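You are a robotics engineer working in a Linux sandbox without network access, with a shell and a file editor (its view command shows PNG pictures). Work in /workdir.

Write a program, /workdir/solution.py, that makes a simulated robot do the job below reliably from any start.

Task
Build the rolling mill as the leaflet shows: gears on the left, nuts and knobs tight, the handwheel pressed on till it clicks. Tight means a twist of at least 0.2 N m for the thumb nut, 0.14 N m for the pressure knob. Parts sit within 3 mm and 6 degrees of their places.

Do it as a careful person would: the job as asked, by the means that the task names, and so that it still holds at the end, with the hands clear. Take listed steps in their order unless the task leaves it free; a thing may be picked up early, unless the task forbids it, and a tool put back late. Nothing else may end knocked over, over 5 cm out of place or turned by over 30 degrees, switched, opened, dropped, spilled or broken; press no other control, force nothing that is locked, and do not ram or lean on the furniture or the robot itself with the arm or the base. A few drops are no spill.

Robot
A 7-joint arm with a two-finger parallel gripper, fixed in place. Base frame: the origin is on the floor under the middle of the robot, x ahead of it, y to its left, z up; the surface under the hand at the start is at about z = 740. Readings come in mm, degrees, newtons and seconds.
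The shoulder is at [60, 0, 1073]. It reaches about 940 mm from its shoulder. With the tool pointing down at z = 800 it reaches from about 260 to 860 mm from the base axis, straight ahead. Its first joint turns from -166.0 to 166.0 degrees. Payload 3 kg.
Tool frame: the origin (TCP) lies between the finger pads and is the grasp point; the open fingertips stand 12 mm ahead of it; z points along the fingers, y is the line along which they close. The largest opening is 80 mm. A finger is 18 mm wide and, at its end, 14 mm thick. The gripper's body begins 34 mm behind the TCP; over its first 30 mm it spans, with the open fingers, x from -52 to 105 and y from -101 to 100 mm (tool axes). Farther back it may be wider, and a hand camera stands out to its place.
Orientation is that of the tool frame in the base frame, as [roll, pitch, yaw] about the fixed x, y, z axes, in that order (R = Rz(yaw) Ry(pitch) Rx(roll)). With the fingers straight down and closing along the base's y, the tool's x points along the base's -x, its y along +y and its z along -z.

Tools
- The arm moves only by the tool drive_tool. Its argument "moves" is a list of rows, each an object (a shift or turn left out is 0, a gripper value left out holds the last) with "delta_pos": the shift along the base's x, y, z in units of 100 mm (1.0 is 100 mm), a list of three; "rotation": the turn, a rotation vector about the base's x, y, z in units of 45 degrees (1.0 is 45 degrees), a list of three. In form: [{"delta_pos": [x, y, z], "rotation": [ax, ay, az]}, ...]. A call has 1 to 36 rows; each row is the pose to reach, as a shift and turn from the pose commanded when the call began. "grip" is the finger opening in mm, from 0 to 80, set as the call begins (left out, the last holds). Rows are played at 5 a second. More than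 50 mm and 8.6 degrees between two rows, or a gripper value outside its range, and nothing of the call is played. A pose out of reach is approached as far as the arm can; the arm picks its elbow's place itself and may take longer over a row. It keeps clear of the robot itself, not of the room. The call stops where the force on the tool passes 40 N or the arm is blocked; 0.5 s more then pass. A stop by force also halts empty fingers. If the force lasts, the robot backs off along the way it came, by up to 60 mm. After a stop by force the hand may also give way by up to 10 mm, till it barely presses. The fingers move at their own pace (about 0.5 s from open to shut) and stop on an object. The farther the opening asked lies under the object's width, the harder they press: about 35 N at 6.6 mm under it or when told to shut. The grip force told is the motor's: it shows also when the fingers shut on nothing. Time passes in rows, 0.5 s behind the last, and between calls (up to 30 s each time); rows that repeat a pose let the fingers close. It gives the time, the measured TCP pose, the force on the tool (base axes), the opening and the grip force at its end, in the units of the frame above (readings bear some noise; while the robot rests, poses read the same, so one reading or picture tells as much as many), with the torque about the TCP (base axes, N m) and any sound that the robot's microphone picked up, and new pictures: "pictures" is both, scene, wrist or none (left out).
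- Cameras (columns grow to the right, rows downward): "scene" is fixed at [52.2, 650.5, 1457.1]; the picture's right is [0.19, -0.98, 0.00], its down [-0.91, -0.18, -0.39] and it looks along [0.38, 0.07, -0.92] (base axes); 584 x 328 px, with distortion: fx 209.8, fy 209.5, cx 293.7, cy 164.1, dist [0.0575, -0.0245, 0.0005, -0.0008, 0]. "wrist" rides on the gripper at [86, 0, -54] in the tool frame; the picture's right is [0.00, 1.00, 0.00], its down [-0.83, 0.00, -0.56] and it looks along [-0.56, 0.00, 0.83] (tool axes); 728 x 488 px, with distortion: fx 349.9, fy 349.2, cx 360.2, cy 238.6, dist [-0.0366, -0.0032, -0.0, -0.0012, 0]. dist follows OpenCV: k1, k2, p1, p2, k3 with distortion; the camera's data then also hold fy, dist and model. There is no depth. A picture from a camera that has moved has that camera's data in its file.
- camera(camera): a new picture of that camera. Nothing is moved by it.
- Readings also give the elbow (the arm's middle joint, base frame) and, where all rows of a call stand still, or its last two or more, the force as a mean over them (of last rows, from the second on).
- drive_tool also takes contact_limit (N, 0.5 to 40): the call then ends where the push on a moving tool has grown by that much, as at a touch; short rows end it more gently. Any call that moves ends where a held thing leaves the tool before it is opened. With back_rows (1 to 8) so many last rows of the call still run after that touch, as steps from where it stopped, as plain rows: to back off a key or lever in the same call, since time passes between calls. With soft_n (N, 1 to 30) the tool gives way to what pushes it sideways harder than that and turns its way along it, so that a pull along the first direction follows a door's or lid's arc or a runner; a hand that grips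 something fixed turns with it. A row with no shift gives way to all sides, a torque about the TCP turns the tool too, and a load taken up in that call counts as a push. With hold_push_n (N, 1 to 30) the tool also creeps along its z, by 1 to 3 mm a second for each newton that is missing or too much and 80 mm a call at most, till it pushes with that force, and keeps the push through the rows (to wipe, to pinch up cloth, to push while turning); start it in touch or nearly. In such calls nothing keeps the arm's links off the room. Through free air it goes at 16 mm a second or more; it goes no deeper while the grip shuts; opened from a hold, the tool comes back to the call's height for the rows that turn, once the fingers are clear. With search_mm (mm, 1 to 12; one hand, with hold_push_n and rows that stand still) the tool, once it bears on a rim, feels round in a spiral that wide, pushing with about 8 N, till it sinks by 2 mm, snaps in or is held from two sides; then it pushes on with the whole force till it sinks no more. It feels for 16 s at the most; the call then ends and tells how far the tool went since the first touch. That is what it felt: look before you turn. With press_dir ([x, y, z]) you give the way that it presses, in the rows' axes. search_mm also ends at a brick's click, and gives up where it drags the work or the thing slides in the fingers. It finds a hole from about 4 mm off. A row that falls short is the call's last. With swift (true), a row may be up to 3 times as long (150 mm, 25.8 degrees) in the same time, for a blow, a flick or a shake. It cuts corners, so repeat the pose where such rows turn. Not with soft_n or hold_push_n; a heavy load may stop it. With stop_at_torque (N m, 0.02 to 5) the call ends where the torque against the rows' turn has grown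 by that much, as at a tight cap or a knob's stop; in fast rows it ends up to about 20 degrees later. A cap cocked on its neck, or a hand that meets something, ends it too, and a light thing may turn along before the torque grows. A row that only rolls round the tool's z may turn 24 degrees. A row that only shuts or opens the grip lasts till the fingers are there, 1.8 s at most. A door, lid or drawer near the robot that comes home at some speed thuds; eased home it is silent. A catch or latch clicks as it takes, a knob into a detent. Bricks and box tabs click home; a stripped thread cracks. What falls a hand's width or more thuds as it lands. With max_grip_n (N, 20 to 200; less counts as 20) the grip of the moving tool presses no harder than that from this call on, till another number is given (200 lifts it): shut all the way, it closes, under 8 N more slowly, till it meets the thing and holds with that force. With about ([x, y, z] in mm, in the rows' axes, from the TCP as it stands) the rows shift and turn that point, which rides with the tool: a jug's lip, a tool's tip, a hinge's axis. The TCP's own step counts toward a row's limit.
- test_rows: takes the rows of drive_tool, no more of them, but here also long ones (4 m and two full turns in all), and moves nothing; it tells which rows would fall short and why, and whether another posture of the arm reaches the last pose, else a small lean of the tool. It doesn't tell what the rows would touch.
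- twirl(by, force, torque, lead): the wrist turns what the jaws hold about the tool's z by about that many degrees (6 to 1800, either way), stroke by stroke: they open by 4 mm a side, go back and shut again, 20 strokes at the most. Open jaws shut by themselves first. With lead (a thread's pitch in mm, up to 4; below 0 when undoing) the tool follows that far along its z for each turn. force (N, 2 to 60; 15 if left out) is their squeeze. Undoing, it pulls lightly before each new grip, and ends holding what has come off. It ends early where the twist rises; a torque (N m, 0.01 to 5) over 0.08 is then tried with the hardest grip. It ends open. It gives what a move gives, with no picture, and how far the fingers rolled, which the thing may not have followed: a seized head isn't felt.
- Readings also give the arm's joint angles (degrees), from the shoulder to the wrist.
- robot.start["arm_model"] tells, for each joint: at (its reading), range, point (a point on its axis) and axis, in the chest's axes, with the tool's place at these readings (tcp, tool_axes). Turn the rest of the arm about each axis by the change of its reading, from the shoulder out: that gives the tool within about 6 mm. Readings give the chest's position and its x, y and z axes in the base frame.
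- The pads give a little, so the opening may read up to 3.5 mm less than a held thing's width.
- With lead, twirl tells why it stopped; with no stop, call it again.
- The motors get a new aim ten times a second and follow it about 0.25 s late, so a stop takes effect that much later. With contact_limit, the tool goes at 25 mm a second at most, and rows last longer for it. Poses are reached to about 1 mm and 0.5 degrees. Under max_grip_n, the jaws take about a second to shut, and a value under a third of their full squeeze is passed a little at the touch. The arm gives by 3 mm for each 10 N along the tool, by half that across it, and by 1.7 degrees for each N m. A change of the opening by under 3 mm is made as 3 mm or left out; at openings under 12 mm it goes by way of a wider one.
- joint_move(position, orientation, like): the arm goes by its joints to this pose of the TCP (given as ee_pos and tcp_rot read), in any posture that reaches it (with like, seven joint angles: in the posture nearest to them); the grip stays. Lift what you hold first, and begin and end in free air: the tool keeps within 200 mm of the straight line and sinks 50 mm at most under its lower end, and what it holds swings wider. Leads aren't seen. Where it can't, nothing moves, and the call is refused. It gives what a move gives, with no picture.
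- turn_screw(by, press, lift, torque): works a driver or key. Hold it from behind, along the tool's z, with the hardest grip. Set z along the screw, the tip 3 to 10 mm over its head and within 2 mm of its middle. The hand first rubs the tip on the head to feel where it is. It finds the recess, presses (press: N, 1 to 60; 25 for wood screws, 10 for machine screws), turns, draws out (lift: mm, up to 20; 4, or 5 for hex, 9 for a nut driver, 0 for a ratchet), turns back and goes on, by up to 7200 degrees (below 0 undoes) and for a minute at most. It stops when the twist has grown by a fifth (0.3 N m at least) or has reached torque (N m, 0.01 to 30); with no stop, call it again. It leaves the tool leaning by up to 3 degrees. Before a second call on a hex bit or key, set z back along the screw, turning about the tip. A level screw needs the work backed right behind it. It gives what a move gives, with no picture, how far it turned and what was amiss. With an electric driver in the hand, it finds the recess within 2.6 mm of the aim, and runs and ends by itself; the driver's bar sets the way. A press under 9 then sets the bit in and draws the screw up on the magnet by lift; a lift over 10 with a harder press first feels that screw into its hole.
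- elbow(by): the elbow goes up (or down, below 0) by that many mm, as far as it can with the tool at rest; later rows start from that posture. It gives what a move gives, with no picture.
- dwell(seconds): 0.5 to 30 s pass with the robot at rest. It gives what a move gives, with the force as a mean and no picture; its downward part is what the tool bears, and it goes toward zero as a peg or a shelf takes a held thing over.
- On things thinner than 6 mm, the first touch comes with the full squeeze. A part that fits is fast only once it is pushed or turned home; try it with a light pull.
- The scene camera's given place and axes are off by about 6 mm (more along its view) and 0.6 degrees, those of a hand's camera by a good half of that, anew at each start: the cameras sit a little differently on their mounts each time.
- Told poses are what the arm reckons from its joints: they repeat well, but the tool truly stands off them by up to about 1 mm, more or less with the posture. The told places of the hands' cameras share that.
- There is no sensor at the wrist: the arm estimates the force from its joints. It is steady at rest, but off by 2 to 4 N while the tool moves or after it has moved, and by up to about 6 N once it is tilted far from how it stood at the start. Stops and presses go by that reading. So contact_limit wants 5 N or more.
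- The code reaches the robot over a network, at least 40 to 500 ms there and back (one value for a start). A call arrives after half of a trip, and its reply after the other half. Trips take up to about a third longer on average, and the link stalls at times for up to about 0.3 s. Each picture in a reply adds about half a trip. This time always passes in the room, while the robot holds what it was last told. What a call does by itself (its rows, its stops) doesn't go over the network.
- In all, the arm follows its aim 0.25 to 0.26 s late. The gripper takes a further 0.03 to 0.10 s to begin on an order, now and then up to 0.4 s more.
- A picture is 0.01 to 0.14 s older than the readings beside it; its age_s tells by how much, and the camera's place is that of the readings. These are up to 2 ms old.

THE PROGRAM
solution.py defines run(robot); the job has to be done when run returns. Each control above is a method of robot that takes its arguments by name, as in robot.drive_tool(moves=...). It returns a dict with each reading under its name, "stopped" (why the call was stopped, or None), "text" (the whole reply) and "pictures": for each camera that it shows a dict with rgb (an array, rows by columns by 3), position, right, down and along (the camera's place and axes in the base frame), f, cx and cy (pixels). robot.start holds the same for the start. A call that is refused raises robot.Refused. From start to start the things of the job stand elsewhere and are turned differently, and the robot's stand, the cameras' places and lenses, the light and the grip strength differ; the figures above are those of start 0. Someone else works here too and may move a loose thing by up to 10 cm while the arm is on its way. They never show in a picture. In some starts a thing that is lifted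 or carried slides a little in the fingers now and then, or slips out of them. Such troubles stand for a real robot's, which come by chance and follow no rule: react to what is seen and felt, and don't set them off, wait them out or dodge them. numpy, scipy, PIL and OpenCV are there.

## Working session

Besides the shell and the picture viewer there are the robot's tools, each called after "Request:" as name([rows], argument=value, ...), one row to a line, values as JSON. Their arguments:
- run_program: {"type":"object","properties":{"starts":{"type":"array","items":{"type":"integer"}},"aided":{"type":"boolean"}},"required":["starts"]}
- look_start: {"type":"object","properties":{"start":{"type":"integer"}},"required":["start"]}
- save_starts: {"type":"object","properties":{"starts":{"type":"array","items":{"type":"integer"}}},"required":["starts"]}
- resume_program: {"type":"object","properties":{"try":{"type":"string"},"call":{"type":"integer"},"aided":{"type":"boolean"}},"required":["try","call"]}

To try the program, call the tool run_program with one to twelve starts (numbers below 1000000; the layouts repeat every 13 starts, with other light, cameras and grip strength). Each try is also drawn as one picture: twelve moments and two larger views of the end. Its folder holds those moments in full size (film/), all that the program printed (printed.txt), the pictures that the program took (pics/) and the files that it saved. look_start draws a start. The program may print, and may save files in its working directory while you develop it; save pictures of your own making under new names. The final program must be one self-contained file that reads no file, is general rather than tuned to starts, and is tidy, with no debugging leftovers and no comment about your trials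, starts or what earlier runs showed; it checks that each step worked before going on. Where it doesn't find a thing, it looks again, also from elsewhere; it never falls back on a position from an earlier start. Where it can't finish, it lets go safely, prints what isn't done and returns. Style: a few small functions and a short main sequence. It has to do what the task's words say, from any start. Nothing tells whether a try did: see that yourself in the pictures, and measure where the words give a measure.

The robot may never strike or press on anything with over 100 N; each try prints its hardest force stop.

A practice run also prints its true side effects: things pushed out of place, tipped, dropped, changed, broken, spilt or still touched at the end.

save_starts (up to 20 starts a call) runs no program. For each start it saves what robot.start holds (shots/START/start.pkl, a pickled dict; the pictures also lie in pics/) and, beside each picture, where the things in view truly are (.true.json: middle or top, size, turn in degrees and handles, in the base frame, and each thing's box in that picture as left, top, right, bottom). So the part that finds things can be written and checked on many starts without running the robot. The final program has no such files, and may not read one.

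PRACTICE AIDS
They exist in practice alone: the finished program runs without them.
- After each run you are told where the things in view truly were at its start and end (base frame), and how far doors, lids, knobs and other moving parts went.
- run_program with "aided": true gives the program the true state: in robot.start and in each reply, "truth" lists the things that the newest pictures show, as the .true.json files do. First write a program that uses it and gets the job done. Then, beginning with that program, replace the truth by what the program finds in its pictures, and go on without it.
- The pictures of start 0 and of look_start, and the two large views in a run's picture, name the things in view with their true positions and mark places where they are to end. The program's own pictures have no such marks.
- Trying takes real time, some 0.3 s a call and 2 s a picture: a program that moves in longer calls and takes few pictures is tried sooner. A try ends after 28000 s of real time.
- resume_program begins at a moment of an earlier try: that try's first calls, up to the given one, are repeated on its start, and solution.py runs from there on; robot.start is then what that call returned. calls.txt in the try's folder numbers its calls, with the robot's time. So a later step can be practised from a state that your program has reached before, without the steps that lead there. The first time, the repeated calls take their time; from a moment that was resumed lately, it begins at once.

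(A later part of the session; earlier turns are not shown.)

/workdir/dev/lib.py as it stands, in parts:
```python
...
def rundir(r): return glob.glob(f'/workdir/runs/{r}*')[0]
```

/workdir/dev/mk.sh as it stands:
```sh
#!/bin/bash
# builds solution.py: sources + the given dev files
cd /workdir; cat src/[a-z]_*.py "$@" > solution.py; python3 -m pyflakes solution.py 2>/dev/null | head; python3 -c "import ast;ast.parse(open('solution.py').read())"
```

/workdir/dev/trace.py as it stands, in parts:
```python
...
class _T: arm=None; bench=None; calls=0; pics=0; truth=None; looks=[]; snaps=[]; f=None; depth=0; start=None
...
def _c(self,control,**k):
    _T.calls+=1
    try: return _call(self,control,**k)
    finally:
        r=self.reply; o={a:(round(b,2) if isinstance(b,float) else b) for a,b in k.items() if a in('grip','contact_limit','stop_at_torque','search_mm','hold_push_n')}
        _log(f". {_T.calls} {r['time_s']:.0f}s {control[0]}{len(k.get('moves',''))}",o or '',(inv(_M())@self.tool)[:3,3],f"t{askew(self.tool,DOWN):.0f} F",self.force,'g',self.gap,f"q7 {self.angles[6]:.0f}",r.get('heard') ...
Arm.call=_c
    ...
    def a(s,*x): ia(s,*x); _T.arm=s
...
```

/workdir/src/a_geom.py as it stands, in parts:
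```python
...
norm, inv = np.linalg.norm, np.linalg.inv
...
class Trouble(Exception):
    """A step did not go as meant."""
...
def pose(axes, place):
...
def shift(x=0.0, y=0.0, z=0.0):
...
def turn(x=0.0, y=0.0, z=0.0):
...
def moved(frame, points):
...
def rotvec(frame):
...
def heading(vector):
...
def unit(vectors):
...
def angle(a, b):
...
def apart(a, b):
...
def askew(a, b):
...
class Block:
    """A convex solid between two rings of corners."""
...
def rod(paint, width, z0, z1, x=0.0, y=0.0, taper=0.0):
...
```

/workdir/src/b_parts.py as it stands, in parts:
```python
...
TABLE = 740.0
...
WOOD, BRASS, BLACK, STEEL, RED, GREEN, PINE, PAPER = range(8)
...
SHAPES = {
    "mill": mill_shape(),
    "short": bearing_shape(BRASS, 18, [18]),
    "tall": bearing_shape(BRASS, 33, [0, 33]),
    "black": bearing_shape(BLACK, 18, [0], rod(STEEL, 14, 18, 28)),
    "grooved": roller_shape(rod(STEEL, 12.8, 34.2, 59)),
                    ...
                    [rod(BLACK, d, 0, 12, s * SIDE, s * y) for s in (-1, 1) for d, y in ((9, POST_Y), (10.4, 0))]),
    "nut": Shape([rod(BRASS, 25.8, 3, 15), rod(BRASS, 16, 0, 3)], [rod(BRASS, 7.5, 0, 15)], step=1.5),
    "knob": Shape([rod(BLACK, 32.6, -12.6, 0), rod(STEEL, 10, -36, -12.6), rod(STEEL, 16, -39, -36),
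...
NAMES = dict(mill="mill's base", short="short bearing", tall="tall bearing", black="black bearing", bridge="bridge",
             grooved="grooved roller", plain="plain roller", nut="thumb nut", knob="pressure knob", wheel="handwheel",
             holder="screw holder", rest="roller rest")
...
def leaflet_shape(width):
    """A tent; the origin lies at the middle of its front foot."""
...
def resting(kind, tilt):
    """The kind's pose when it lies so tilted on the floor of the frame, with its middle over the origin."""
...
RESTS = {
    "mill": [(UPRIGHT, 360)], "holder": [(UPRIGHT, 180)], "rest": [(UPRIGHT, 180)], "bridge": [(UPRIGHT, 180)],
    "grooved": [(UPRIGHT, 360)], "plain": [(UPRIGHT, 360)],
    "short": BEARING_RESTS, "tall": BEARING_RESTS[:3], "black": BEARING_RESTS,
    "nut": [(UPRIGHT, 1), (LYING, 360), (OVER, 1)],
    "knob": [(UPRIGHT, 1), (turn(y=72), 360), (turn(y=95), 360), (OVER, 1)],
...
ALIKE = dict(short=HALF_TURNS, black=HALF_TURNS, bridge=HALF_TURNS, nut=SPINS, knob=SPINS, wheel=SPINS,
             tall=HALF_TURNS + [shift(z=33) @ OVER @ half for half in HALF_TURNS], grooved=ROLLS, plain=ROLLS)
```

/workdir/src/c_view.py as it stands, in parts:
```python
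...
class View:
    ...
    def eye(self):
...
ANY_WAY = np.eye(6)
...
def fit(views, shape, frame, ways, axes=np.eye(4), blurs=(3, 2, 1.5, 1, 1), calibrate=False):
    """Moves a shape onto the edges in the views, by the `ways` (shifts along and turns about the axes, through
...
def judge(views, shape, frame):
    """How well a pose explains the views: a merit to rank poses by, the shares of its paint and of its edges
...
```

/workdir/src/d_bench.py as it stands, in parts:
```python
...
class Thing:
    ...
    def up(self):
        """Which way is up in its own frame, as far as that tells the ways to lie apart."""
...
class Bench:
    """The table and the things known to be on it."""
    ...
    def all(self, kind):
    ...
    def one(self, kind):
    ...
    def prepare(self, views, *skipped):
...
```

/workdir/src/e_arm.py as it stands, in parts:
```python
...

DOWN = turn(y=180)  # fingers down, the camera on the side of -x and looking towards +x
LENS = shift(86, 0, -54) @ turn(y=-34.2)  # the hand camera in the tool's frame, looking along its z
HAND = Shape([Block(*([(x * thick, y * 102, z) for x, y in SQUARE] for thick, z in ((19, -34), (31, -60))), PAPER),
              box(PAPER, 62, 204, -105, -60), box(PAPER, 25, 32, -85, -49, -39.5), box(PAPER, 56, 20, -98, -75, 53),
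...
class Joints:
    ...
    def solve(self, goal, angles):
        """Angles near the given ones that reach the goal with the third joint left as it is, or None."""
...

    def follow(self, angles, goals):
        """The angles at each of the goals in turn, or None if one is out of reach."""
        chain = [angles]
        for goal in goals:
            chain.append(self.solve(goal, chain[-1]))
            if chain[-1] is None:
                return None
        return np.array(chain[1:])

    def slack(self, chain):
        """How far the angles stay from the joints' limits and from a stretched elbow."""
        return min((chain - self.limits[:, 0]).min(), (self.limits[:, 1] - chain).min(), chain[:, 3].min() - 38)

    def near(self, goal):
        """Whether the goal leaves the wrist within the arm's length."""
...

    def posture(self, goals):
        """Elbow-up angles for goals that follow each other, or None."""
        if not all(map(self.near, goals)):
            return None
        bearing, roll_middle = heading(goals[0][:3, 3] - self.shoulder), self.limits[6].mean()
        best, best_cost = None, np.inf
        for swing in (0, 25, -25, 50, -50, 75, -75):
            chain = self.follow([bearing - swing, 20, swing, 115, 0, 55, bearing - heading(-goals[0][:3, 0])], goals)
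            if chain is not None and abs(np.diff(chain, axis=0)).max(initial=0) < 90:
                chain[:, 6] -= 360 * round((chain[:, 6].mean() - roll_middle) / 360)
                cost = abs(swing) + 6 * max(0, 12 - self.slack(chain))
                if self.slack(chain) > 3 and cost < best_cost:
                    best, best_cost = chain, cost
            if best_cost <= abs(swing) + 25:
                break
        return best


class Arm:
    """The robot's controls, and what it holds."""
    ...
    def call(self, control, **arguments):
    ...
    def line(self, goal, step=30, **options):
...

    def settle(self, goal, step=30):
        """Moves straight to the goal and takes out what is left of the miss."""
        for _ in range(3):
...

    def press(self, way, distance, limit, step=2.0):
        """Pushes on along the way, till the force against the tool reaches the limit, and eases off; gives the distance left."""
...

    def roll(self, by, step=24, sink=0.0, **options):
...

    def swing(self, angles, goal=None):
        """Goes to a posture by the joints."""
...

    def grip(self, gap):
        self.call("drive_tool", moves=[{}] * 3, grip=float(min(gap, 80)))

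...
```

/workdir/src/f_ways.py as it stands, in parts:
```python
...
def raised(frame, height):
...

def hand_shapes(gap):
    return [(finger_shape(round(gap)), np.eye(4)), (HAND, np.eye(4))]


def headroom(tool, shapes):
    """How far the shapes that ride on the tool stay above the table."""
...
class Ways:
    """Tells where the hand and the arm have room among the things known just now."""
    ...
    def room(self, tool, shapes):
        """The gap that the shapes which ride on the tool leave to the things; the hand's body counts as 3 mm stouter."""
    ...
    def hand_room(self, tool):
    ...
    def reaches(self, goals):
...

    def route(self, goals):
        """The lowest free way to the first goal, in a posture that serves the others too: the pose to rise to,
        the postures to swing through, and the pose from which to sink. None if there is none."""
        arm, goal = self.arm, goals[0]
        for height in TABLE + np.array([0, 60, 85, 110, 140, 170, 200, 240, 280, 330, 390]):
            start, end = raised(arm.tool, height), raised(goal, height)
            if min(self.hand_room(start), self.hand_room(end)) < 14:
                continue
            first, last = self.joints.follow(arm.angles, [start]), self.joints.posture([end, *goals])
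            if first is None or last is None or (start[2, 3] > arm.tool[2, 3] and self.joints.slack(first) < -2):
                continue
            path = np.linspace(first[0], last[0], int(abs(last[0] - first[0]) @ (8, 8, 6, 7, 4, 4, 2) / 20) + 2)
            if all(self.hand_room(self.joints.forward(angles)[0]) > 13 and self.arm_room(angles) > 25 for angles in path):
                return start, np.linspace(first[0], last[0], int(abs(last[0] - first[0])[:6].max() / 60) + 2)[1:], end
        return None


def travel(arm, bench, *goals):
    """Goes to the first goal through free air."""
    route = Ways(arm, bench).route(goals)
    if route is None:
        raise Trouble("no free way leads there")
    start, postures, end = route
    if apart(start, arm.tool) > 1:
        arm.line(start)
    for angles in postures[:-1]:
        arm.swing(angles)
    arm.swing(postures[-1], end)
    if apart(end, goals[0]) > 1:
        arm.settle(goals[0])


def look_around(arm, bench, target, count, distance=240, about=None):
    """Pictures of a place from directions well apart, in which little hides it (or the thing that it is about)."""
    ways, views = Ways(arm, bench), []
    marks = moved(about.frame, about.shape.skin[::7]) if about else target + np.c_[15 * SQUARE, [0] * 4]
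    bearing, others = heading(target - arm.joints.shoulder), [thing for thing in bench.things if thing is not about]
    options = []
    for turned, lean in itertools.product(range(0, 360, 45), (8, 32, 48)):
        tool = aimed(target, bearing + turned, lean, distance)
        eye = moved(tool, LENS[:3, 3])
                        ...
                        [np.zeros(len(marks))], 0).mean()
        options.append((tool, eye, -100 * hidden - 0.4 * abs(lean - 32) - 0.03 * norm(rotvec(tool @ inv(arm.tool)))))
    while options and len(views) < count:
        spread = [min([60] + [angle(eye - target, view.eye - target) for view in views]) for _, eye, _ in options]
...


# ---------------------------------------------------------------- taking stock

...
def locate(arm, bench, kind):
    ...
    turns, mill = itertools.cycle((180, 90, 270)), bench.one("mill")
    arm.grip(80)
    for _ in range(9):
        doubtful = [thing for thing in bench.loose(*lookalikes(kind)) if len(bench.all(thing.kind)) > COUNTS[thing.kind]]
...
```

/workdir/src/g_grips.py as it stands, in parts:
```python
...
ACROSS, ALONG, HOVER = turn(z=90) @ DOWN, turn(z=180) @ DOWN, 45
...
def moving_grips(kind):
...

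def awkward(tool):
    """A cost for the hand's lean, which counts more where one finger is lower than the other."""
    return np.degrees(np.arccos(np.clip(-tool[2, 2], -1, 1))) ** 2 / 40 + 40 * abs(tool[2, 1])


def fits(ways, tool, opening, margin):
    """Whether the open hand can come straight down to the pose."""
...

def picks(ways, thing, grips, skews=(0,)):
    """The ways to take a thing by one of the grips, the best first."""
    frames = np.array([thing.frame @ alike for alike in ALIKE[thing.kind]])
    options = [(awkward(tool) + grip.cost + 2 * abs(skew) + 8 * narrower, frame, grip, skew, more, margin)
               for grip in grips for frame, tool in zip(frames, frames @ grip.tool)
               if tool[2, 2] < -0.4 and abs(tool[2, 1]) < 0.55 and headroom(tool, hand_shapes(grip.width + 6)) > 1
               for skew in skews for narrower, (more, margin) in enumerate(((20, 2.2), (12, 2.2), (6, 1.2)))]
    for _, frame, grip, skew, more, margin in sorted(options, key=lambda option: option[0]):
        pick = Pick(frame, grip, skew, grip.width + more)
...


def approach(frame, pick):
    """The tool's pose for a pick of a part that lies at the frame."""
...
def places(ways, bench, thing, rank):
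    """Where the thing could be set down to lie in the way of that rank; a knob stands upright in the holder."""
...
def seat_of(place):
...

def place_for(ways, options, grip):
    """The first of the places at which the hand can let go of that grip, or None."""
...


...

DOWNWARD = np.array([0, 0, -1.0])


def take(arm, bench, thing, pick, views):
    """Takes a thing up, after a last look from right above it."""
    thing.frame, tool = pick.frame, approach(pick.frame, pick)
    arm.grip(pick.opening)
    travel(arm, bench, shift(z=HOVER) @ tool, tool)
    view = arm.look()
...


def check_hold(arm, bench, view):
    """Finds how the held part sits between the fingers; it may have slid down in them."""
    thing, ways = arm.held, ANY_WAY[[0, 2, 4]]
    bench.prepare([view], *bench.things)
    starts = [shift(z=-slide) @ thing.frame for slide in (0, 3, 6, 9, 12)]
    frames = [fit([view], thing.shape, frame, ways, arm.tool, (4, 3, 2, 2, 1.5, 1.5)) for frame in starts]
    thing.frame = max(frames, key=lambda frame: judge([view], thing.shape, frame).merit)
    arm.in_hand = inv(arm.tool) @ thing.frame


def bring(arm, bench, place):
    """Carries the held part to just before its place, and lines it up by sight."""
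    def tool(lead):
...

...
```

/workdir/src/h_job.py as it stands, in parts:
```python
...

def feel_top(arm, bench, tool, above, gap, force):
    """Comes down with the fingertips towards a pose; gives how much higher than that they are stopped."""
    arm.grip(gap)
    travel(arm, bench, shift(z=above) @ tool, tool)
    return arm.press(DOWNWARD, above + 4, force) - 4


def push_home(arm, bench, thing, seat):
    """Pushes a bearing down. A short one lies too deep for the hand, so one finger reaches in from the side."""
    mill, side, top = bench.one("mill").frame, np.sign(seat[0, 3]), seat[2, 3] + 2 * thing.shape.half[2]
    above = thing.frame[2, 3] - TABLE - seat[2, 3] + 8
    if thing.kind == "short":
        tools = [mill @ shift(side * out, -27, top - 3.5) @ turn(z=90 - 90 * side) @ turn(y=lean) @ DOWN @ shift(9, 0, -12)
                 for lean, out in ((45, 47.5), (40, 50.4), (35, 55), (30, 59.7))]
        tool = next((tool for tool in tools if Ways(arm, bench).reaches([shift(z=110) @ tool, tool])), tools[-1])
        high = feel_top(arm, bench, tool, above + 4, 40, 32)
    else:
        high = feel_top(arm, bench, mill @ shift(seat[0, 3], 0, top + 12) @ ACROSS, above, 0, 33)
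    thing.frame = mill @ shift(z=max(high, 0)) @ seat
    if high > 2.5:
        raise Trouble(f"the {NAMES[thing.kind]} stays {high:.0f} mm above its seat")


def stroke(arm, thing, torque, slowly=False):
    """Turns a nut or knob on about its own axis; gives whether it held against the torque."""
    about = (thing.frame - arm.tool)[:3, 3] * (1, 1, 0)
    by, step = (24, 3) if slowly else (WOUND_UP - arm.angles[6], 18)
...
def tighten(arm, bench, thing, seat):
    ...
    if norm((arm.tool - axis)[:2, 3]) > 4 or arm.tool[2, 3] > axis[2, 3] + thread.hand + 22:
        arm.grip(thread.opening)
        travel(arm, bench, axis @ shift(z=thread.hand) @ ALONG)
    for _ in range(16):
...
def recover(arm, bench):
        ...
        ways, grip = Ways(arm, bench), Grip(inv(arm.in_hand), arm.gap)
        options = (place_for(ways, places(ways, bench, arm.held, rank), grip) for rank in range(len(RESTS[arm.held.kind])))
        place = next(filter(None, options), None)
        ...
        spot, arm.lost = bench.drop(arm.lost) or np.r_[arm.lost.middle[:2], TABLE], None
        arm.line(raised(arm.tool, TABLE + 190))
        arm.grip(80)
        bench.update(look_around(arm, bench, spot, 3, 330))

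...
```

View /workdir/dev/a.png

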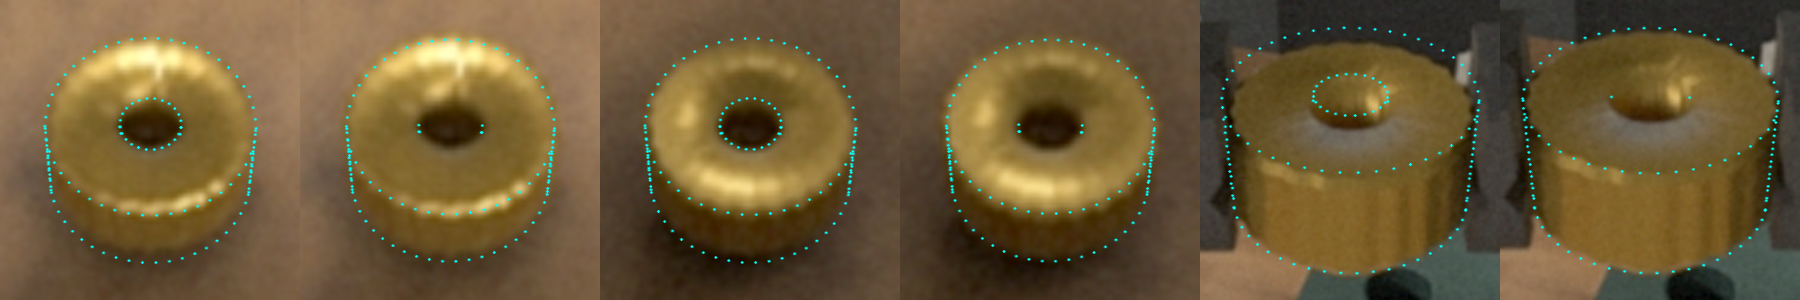

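```bash
cd /workdir; export OMP_NUM_THREADS=1; cp -r src old/src_026; python3 - <<'E'
import re
def sub(f,a,b,n=1):
    s=open(f).read(); assert s.count(a)>=1,(f,a); open(f,'w').write(s.replace(a,b) if n==0 else s.replace(a,b,n))
def block(f,start,end,new):
    s=open(f).read(); i=s.index(start); j=s.index(end,i+1) if end else len(s); open(f,'w').write(s[:i]+new+s[j:])
sub('src/b_parts.py','rod(BRASS, 25.8, 3, 15), rod(BRASS, 16, 0, 3)], [rod(BRASS, 7.5, 0, 15)]','rod(BRASS, 24.8, 3, 14.3), rod(BRASS, 16, 0, 3)], [rod(BRASS, 7.5, 0, 14.3)]')
f='src/e_arm.py'
sub(f,'''DOWN = turn(y=180)  # fingers down, the camera on the side of -x and looking towards +x
''','''DOWN = turn(y=180)  # fingers down, the camera on the side of -x and looking towards +x
DOWNWARD = DOWN[:3, 2]
''')
block(f,'    def follow(self','    def slack','''    def follow(self, angles, goals, swing=None):
        """The angles at each of the goals in turn, while the third joint goes to `swing`; None if one is out of reach."""
        chain, creep = [np.array(angles, float)], 0 if swing is None else (swing - angles[2]) / len(goals)
        for goal in goals:
            chain.append(self.solve(goal, chain[-1] + creep * np.eye(7)[2]))
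            if chain[-1] is None:
                return None
        return np.array(chain[1:])

''')
sub(f,'''    def posture(self, goals):''','''    def winding(self, goal):
        """About how far the goal winds the last joint from the middle of its range."""
        return abs((heading(goal[:3, 3] - self.shoulder) - heading(-goal[:3, 0]) - self.limits[6].mean() + 180) % 360 - 180)

    def posture(self, goals):''')
block(f,'    def settle(self','    def press','''    def trace(self, goals):
        """Takes the tool through poses that lie a row apart; gives why it stopped short, or None."""
        for first in range(0, len(goals), 20):
            rows = [{"delta_pos": ((goal - self.tool)[:3, 3] / 100).tolist(), "rotation": (rotvec(goal @ inv(self.tool)) / 45).tolist()}
                    for goal in goals[first:first + 20]]
            stopped = self.call("drive_tool", moves=rows + rows[-1:])
            if stopped:
                return stopped
        return None

    def settle(self, goal, step=30):
        """Moves straight to the goal and takes out what is left of the miss."""
        for _ in range(2):
            if apart(goal, self.tool) < 0.5 and norm(rotvec(goal @ inv(self.tool))) < 0.4:
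                return
            stopped = self.line(goal, step)
            if stopped:
                raise Trouble(stopped)

''')
block(f,'    def swing(self','    def grip','''    def swing(self, goal, angles):
        """Goes to a pose by the joints, in the posture nearest to the angles."""
        yaw = heading(goal[:3, 0])
        level = turn(z=-yaw) @ goal
        tilts = [heading((level[1, 1], -level[1, 2])), heading((level[0, 0], -level[2, 0])), yaw]
        return self.call("joint_move", position=goal[:3, 3].tolist(), orientation=tilts, like=angles.tolist())

''')
f='src/f_ways.py'
sub(f,'''def hand_shapes(gap):''','''def polar(tool):
    """A pose as its bearing, reach and height from the robot's foot, two angles of lean, and its roll."""
    local = turn(z=-heading(tool[:3, 3])) @ tool
    lean = unit(np.cross(DOWNWARD, local[:3, 2])) * angle(DOWNWARD, local[:3, 2])
    return np.r_[heading(tool[:3, 3]), local[0, 3], local[2, 3], lean[:2], heading((inv(turn(*lean) @ DOWN) @ local)[:, 0])]


def arc(start, end, roll):
    """Poses a row apart that lead round the robot from start to end, while the tool rolls by about `roll`."""
    def poses(count):
        return [turn(z=bearing) @ shift(reach, 0, height) @ turn(x, y) @ DOWN @ turn(z=z)
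                for bearing, reach, height, x, y, z in np.linspace(first, last, count + 1)]

    first, last = polar(start), polar(end)
    last[5] += 360 * round((first[5] + roll - last[5]) / 360)
    rough = poses(12)
    return poses(int(12 * max(max(apart(a, b) / 42, norm(rotvec(a @ inv(b))) / 7.6) for a, b in zip(rough, rough[1:]))) + 1)[1:]


def hand_shapes(gap):''')
block(f,'    def route(self','def look_around','''    def route(self, goals):
        """The lowest free way to the first goal, in a posture that serves the others too: the pose to rise to,
        the poses from there to over the goal, and the posture at their end. None if there is none."""
        arm, goal = self.arm, goals[0]
        for height in TABLE + np.array([0, 60, 85, 110, 140, 170, 200, 240, 280, 330, 390]):
            start, end = raised(arm.tool, height), raised(goal, height)
            if min(self.hand_room(start), self.hand_room(end)) < 14:
                continue
            first, last = self.joints.follow(arm.angles, [start]), self.joints.posture([end, *goals])
            if first is None or last is None:
                continue
            path = arc(start, end, last[0, 6] - first[0, 6])
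            chain = self.joints.follow(first[0], path, last[0, 2])
            if chain is None or min(map(self.arm_room, chain)) < 20:
                continue
            halves = [pose(a[:3, :3], (a + b)[:3, 3] / 2) for a, b in zip(path, [start] + path)]
            if all(self.hand_room(tool) > 13 for tool in path + halves):
                return start, path, last[0]
        return None


def travel(arm, bench, *goals):
    """Goes to the first goal through free air; where the rows fall short, by the joints from high up."""
    route = Ways(arm, bench).route(goals)
    if route is None:
        raise Trouble("no free way leads there")
    start, path, posture = route
    if apart(start, arm.tool) > 1:
        arm.line(start)
    stopped = arm.trace(path)
    if stopped and "force" not in stopped:
        arm.line(raised(arm.tool, TABLE + 330))
        stopped = arm.swing(raised(goals[0], TABLE + 330), posture)
    if not stopped and apart(arm.tool, goals[0]) > 3:
        stopped = arm.line(goals[0])
    if stopped:
        raise Trouble(stopped)


def spread(arm, bench, gap):
    """Sets the empty fingers to an opening, after rising to where there is room for that."""
    ways, gaps = Ways(arm, bench), np.linspace(arm.gap, min(gap, 80), 3)
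    if abs(gaps[2] - gaps[0]) > 1.5:
        rise = next(z for z in range(0, 600, 15) if all(ways.room(shift(z=z) @ arm.tool, hand_shapes(each)) > 6 for each in gaps))
        if rise:
            arm.line(shift(z=rise) @ arm.tool)
        arm.grip(gap)


''')
sub(f,"-100 * hidden - 0.4 * abs(lean - 32) - 0.03 * norm(rotvec(tool @ inv(arm.tool)))))","""-100 * hidden - 0.4 * abs(lean - 32) - 0.03 * norm(rotvec(tool @ inv(arm.tool)))
                        - 0.4 * max(0, arm.joints.winding(tool) - 135)))""")
sub(f,'''    arm.grip(80)
    for _ in range(9):''','''    spread(arm, bench, 80)
    for _ in range(9):''')
f='src/g_grips.py'
sub(f,'''DOWNWARD = np.array([0, 0, -1.0])


''','')
sub(f,'''def awkward(tool):
    """A cost for the hand's lean, which counts more where one finger is lower than the other."""
    return np.degrees(np.arccos(np.clip(-tool[2, 2], -1, 1))) ** 2 / 40 + 40 * abs(tool[2, 1])
''','''def awkward(tool):
    """A cost for the hand's lean, which counts more where one finger is lower than the other."""
    return angle(tool[:3, 2], DOWNWARD) ** 2 / 40 + 40 * abs(tool[2, 1])
''')
sub(f,'''    options = [(awkward(tool) + grip.cost + 2 * abs(skew) + 8 * narrower, frame, grip, skew, more, margin)
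               for grip in grips for frame, tool in zip(frames, frames @ grip.tool)
               if tool[2, 2] < -0.4 and abs(tool[2, 1]) < 0.55 and headroom(tool, hand_shapes(grip.width + 6)) > 1
               for skew''','''    options = [(cost + grip.cost + 2 * abs(skew) + 8 * narrower, frame, grip, skew, more, margin)
               for grip in grips for frame, tool in zip(frames, frames @ grip.tool)
               if tool[2, 2] < -0.4 and abs(tool[2, 1]) < 0.55 and headroom(tool, hand_shapes(grip.width + 6)) > 1
               for cost in [awkward(tool) + (ways.joints.winding(tool) / 80) ** 3]
               for skew''')
block(f,'def place_for','# ---------------------------------------------------------------- taking','''def tipped(thing, place, grip):
    """The place, and on the table also those at which the part is let go tipped about the pinch and falls flat."""
    def grounded(by):
        seat = place.seat @ grip.tool @ turn(y=by) @ inv(grip.tool)
        return shift(z=TABLE - moved(seat, thing.shape.corners)[:, 2].min()) @ seat

    yield 0, place
    for side in () if place.base else (-1, 1):
        for tip in range(12, 49, 12):
            if np.diff([moved(grounded(side * (tip + more)), thing.shape.middle)[2] for more in (0, 10)]) < 0:
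                break
            yield tip, place._replace(seat=grounded(side * tip))


def handy_end(thing, place, grip):
    """The cost of letting go of that grip at the place, and the place as tipped for it; None if the hand meets the table."""
    ends = [(awkward(tool) + 3 * tip, each) for tip, each in tipped(thing, place, grip) for tool in [seat_of(each) @ grip.tool]
            if tool[2, 2] < -0.4 and abs(tool[2, 1]) < 0.35 and headroom(tool, hand_shapes(grip.width + 14)) > 1]
    return min(ends, key=lambda end: end[0], default=None)


def place_for(ways, thing, options, grip):
    """The first of the places at which the hand can let go of that grip, or None."""
    for _, place in filter(None, (handy_end(thing, option, grip) for option in options)):
        tool = seat_of(place) @ grip.tool
        if ways.joints.near(tool) and fits(ways, tool, grip.width + 14, 3) and ways.reaches([shift(z=HOVER) @ tool, tool]):
            return place
    return None


def plan_move(arm, bench, thing):
    """A pick and a place that leave the thing lying in a handier way, or at least at a handier spot."""
    ways = Ways(arm, bench)
    takeable = [grip for grip in moving_grips(thing.kind) if next(clearing(thing, [grip]), None)]
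    for rank in range(thing.rank + 1):
        options = places(ways, bench, thing, rank)
        ends = [(grip, handy_end(thing, options[0], grip)) for grip in takeable if options]
        grips = [grip._replace(cost=grip.cost + end[0]) for grip, end in ends if end]
        for pick in itertools.islice(picks(ways, thing, grips, (0, -12, 12, -24, 24)), 40):
            place = place_for(ways, thing, options, pick.grip)
            if place:
                return pick, place
    raise Trouble(f"the {NAMES[thing.kind]} lies where the hand cannot take it")


''')
block(f,'def picks(','    for _, frame, grip, skew','''def clearing(thing, grips):
    """The grips that keep the hand off the table, each with the thing's frame as turned for it and the tool's pose."""
    frames = thing.frame @ np.array(ALIKE[thing.kind])
    for grip in grips:
        tools = frames @ grip.tool
        for i in np.flatnonzero((tools[:, 2, 2] < -0.4) & (abs(tools[:, 2, 1]) < 0.55)):
            if headroom(tools[i], hand_shapes(grip.width + 6)) > 1:
                yield grip, frames[i], tools[i]


def picks(ways, thing, grips, skews=(0,)):
    """The ways to take a thing by one of the grips, the best first."""
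    costs = [(grip.cost + awkward(tool) + (ways.joints.winding(tool) / 80) ** 3, grip, frame) for grip, frame, tool in clearing(thing, grips)]
    options = [(cost + 2 * abs(skew) + 8 * narrower, frame, grip, skew, more, margin) for cost, grip, frame in costs
               for skew in skews for narrower, (more, margin) in enumerate(((20, 2.2), (12, 2.2), (6, 1.2)))]
''')
sub(f,'''    arm.grip(pick.opening)
    travel''','''    spread(arm, bench, pick.opening)
    travel''')
block(f,'def check_hold','def bring','''def check_hold(arm, bench, view):
    """Sees whether the held part has slid down between the fingers, and if so by how much."""
    thing, ways = arm.held, ANY_WAY[[2] if askew(arm.tool, DOWN) < 20 else [0, 2]]
    bench.prepare([view], *bench.things)
    starts = [shift(*slide * way) @ thing.frame for slide in (0, 4, 8, 12) for way in (DOWNWARD, arm.tool[:3, 2])[:len(ways)]]
    frames = [fit([view], thing.shape, frame, ways, arm.tool, (4, 3, 2, 2, 1.5, 1.5)) for frame in starts]
    best = max(frames, key=lambda frame: judge([view], thing.shape, frame).merit)
    if apart(best, thing.frame) > 3:
        thing.frame, arm.in_hand = best, inv(arm.tool) @ best


''')
f='src/h_job.py'
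sub(f,'place_for(ways, places(ways','place_for(ways, arm.held, places(ways')
block(f,'def feel_top','def stroke','''def feel_top(arm, bench, tool, above, gap, force):
    """Comes down with the fingertips towards a pose; gives how much higher than that they are stopped."""
    spread(arm, bench, gap)
    travel(arm, bench, shift(z=above) @ tool, tool)
    arm.settle(shift(z=above) @ tool)
    beyond = 4 + 0.3 * force
    return arm.press(DOWNWARD, above + beyond, force) - beyond


def push_home(arm, bench, thing, seat):
    """Pushes a bearing down. A short one lies too deep for the hand, so one finger reaches in from the side."""
    mill, side, top = bench.one("mill").frame, np.sign(seat[0, 3]), seat[2, 3] + 2 * thing.shape.half[2]
    above = thing.frame[2, 3] - TABLE - seat[2, 3] + 8
    if thing.kind == "short":
        tools = [mill @ shift(side * out, -27, top - 1) @ turn(z=90 - 90 * side) @ turn(y=lean) @ DOWN @ shift(9, 0, -12)
                 for lean, out in ((45, 47.5), (40, 50.4), (35, 55), (30, 59.7))]
        tool = next((tool for tool in tools if Ways(arm, bench).reaches([shift(z=110) @ tool, tool])), tools[-1])
        high = feel_top(arm, bench, tool, above + 2, 40, 35)
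    else:
        high = feel_top(arm, bench, mill @ shift(seat[0, 3], 0, top + 12) @ ACROSS, above, 0, 35)
    thing.frame = mill @ shift(z=max(high, 0)) @ seat
    if high > 3:
        raise Trouble(f"the {NAMES[thing.kind]} stays {high:.0f} mm above its seat")


''')
sub(f,'''        arm.grip(thread.opening)
        travel''','''        spread(arm, bench, thread.opening)
        travel''')
sub(f,'''        arm.line(raised(arm.tool, TABLE + 190))
        arm.grip(80)
''','''        spread(arm, bench, 80)
''')
sub('dev/trace.py','''f"q7 {self.angles[6]:.0f}"''','''"q"+",".join(f"{a:.0f}" for a in self.angles)''')
E
cat > dev/p4.py <<'E'
# offline: flips for each kind and rank at a free spot
exec(open('dev/lib.py').read())
d=rundir('026_start28'); D=pickle.load(open(d+'/trace.pkl','rb')); S=D['snaps'][9]
class R: start=D['start']
arm=Arm(R); M=[fr for k,fr,*_ in S['things'] if k=='mill'][0]
for kind in sys.argv[1:]:
  for rank in range(1,len(RESTS[kind])):
   for yaw in (0,100):
    b=Bench(); b.table=Block(S['table'],S['table']+(0,0,2000),WOOD)
    b.things=[Thing(k,fr,SHAPES[k] if k!='leaflet' else leaflet_shape(2*h[0]),lo) for k,fr,lo,h in S['things'] if k!=kind]
    t=Thing(kind,M@shift(-60,-150)@turn(z=yaw)@resting(kind,RESTS[kind][rank][0]),SHAPES[kind]); b.things.append(t); t0=time.time()
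    try:
        pick,place=plan_move(arm,b,t); e=Thing(kind,seat_of(place),t.shape)
        print(kind,rank,yaw,'->',e.rank,'w',pick.grip.width,'lean',round(askew(approach(pick.frame,pick),DOWN)),round(askew(seat_of(place)@pick.grip.tool,DOWN)),'up',e.up,(inv(M)@e.frame)[:2,3],f'{time.time()-t0:.1f}s')
    except Trouble as e: print(kind,rank,yaw,e,f'{time.time()-t0:.1f}s')
E
python3 dev/p4.py nut short tall black knob wheel
```

```text
nut 1 0 -> 0 w 25.3 lean 30 48 up [0.21 0.   0.98] [-162.98 -160.  ] 0.7s
nut 1 100 -> 0 w 25.3 lean 24 30 up [0.59 0.   0.81] [-169.01 -160.  ] 1.4s
nut 2 0 -> 1 w 25.3 lean 24 54 up [ 0.98  0.   -0.21] [-168.21 -160.  ] 0.4s
nut 2 100 -> 1 w 25.3 lean 24 54 up [ 0.98  0.   -0.21] [-168.21 -160.  ] 0.4s
short 1 0 -> 0 w 25 lean 30 48 up [0.   0.21 0.98] [-200.   -156.65] 2.2s
short 1 100 -> 0 w 25 lean 30 36 up [0.   0.41 0.91] [-200.   -156.34] 1.9s
short 2 0 -> 0 w 40 lean 30 36 up [0.41 0.   0.91] [-204.62 -160.  ] 1.1s
short 2 100 -> 0 w 40 lean 24 30 up [0.59 0.   0.81] [-211.13 -160.  ] 2.8s
short 3 0 -> 2 w 40 lean 24 54 up [ 0.98  0.   -0.21] [-212.05 -160.  ] 5.1s
short 3 100 -> 1 w 25 lean 54 36 up [0. 1. 0.] [-200. -151.] 0.6s
tall 1 0 -> 0 w 25 lean 30 60 up [0. 0. 1.] [-200. -160.] 3.9s
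tall 1 100 -> 0 w 25 lean 48 30 up [0.   0.21 0.98] [-200.   -163.43] 1.3s
tall 2 0 -> 0 w 40 lean 48 30 up [0.21 0.   0.98] [-203.67 -160.  ] 0.9s
tall 2 100 -> 0 w 40 lean 36 54 up [0. 0. 1.] [-200. -160.] 1.6s
black 1 0 -> 0 w 25 lean 30 48 up [0.   0.21 0.98] [-200.   -156.65] 2.2s
black 1 100 -> 0 w 25 lean 30 36 up [0.   0.41 0.91] [-200.   -156.34] 1.8s
black 2 0 -> 0 w 40 lean 30 36 up [0.41 0.   0.91] [-204.62 -160.  ] 1.0s
black 2 100 -> 0 w 40 lean 24 30 up [0.59 0.   0.81] [-211.13 -160.  ] 2.6s
black 3 0 -> 1 w 25 lean 60 30 up [0. 1. 0.] [-200. -146.] 2.9s
black 3 100 -> 1 w 25 lean 60 30 up [0. 1. 0.] [-200. -146.] 1.4s
knob 1 0 -> 0 w 32.2 lean 24 48 up [0. 0. 1.] [293.16  67.84] 0.2s
knob 1 100 -> 1 w 32.2 lean 14 0 up [0.95 0.   0.31] [-175.65 -160.  ] 34.3s
knob 2 0 -> 0 w 32.2 lean 53 42 up [0. 0. 1.] [293.16  67.84] 0.1s
knob 2 100 -> 1 w 10 lean 11 12 up [0.95 0.   0.31] [-175.65 -160.  ] 11.1s
knob 3 0 -> 2 w 10 lean 18 54 up [ 0.95  0.   -0.31] [-176.8 -160. ] 8.7s
knob 3 100 -> 2 w 10 lean 18 54 up [ 0.95  0.   -0.31] [-176.8 -160. ] 8.8s
wheel 1 0 the handwheel lies where the hand cannot take it 35.3s
wheel 1 100 the handwheel lies where the hand cannot take it 41.1s
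```

```bash
cd /workdir; export OMP_NUM_THREADS=1; dev/mk.sh dev/trace.py; python3 -c "
import importlib.util as u
s=u.spec_from_file_location('s','solution.py'); m=u.module_from_spec(s); s.loader.exec_module(m); print('ok')"; python3 dev/p3.py 15 2>&1 | tail -20
```

```text
ok
== 15 [259. 562.] -45
   knob 535 ['move s0 c32 w32.2+20 t36/0.6->36/-0.6 holder', 'direct+20 t0 c0'] 0.2s
```

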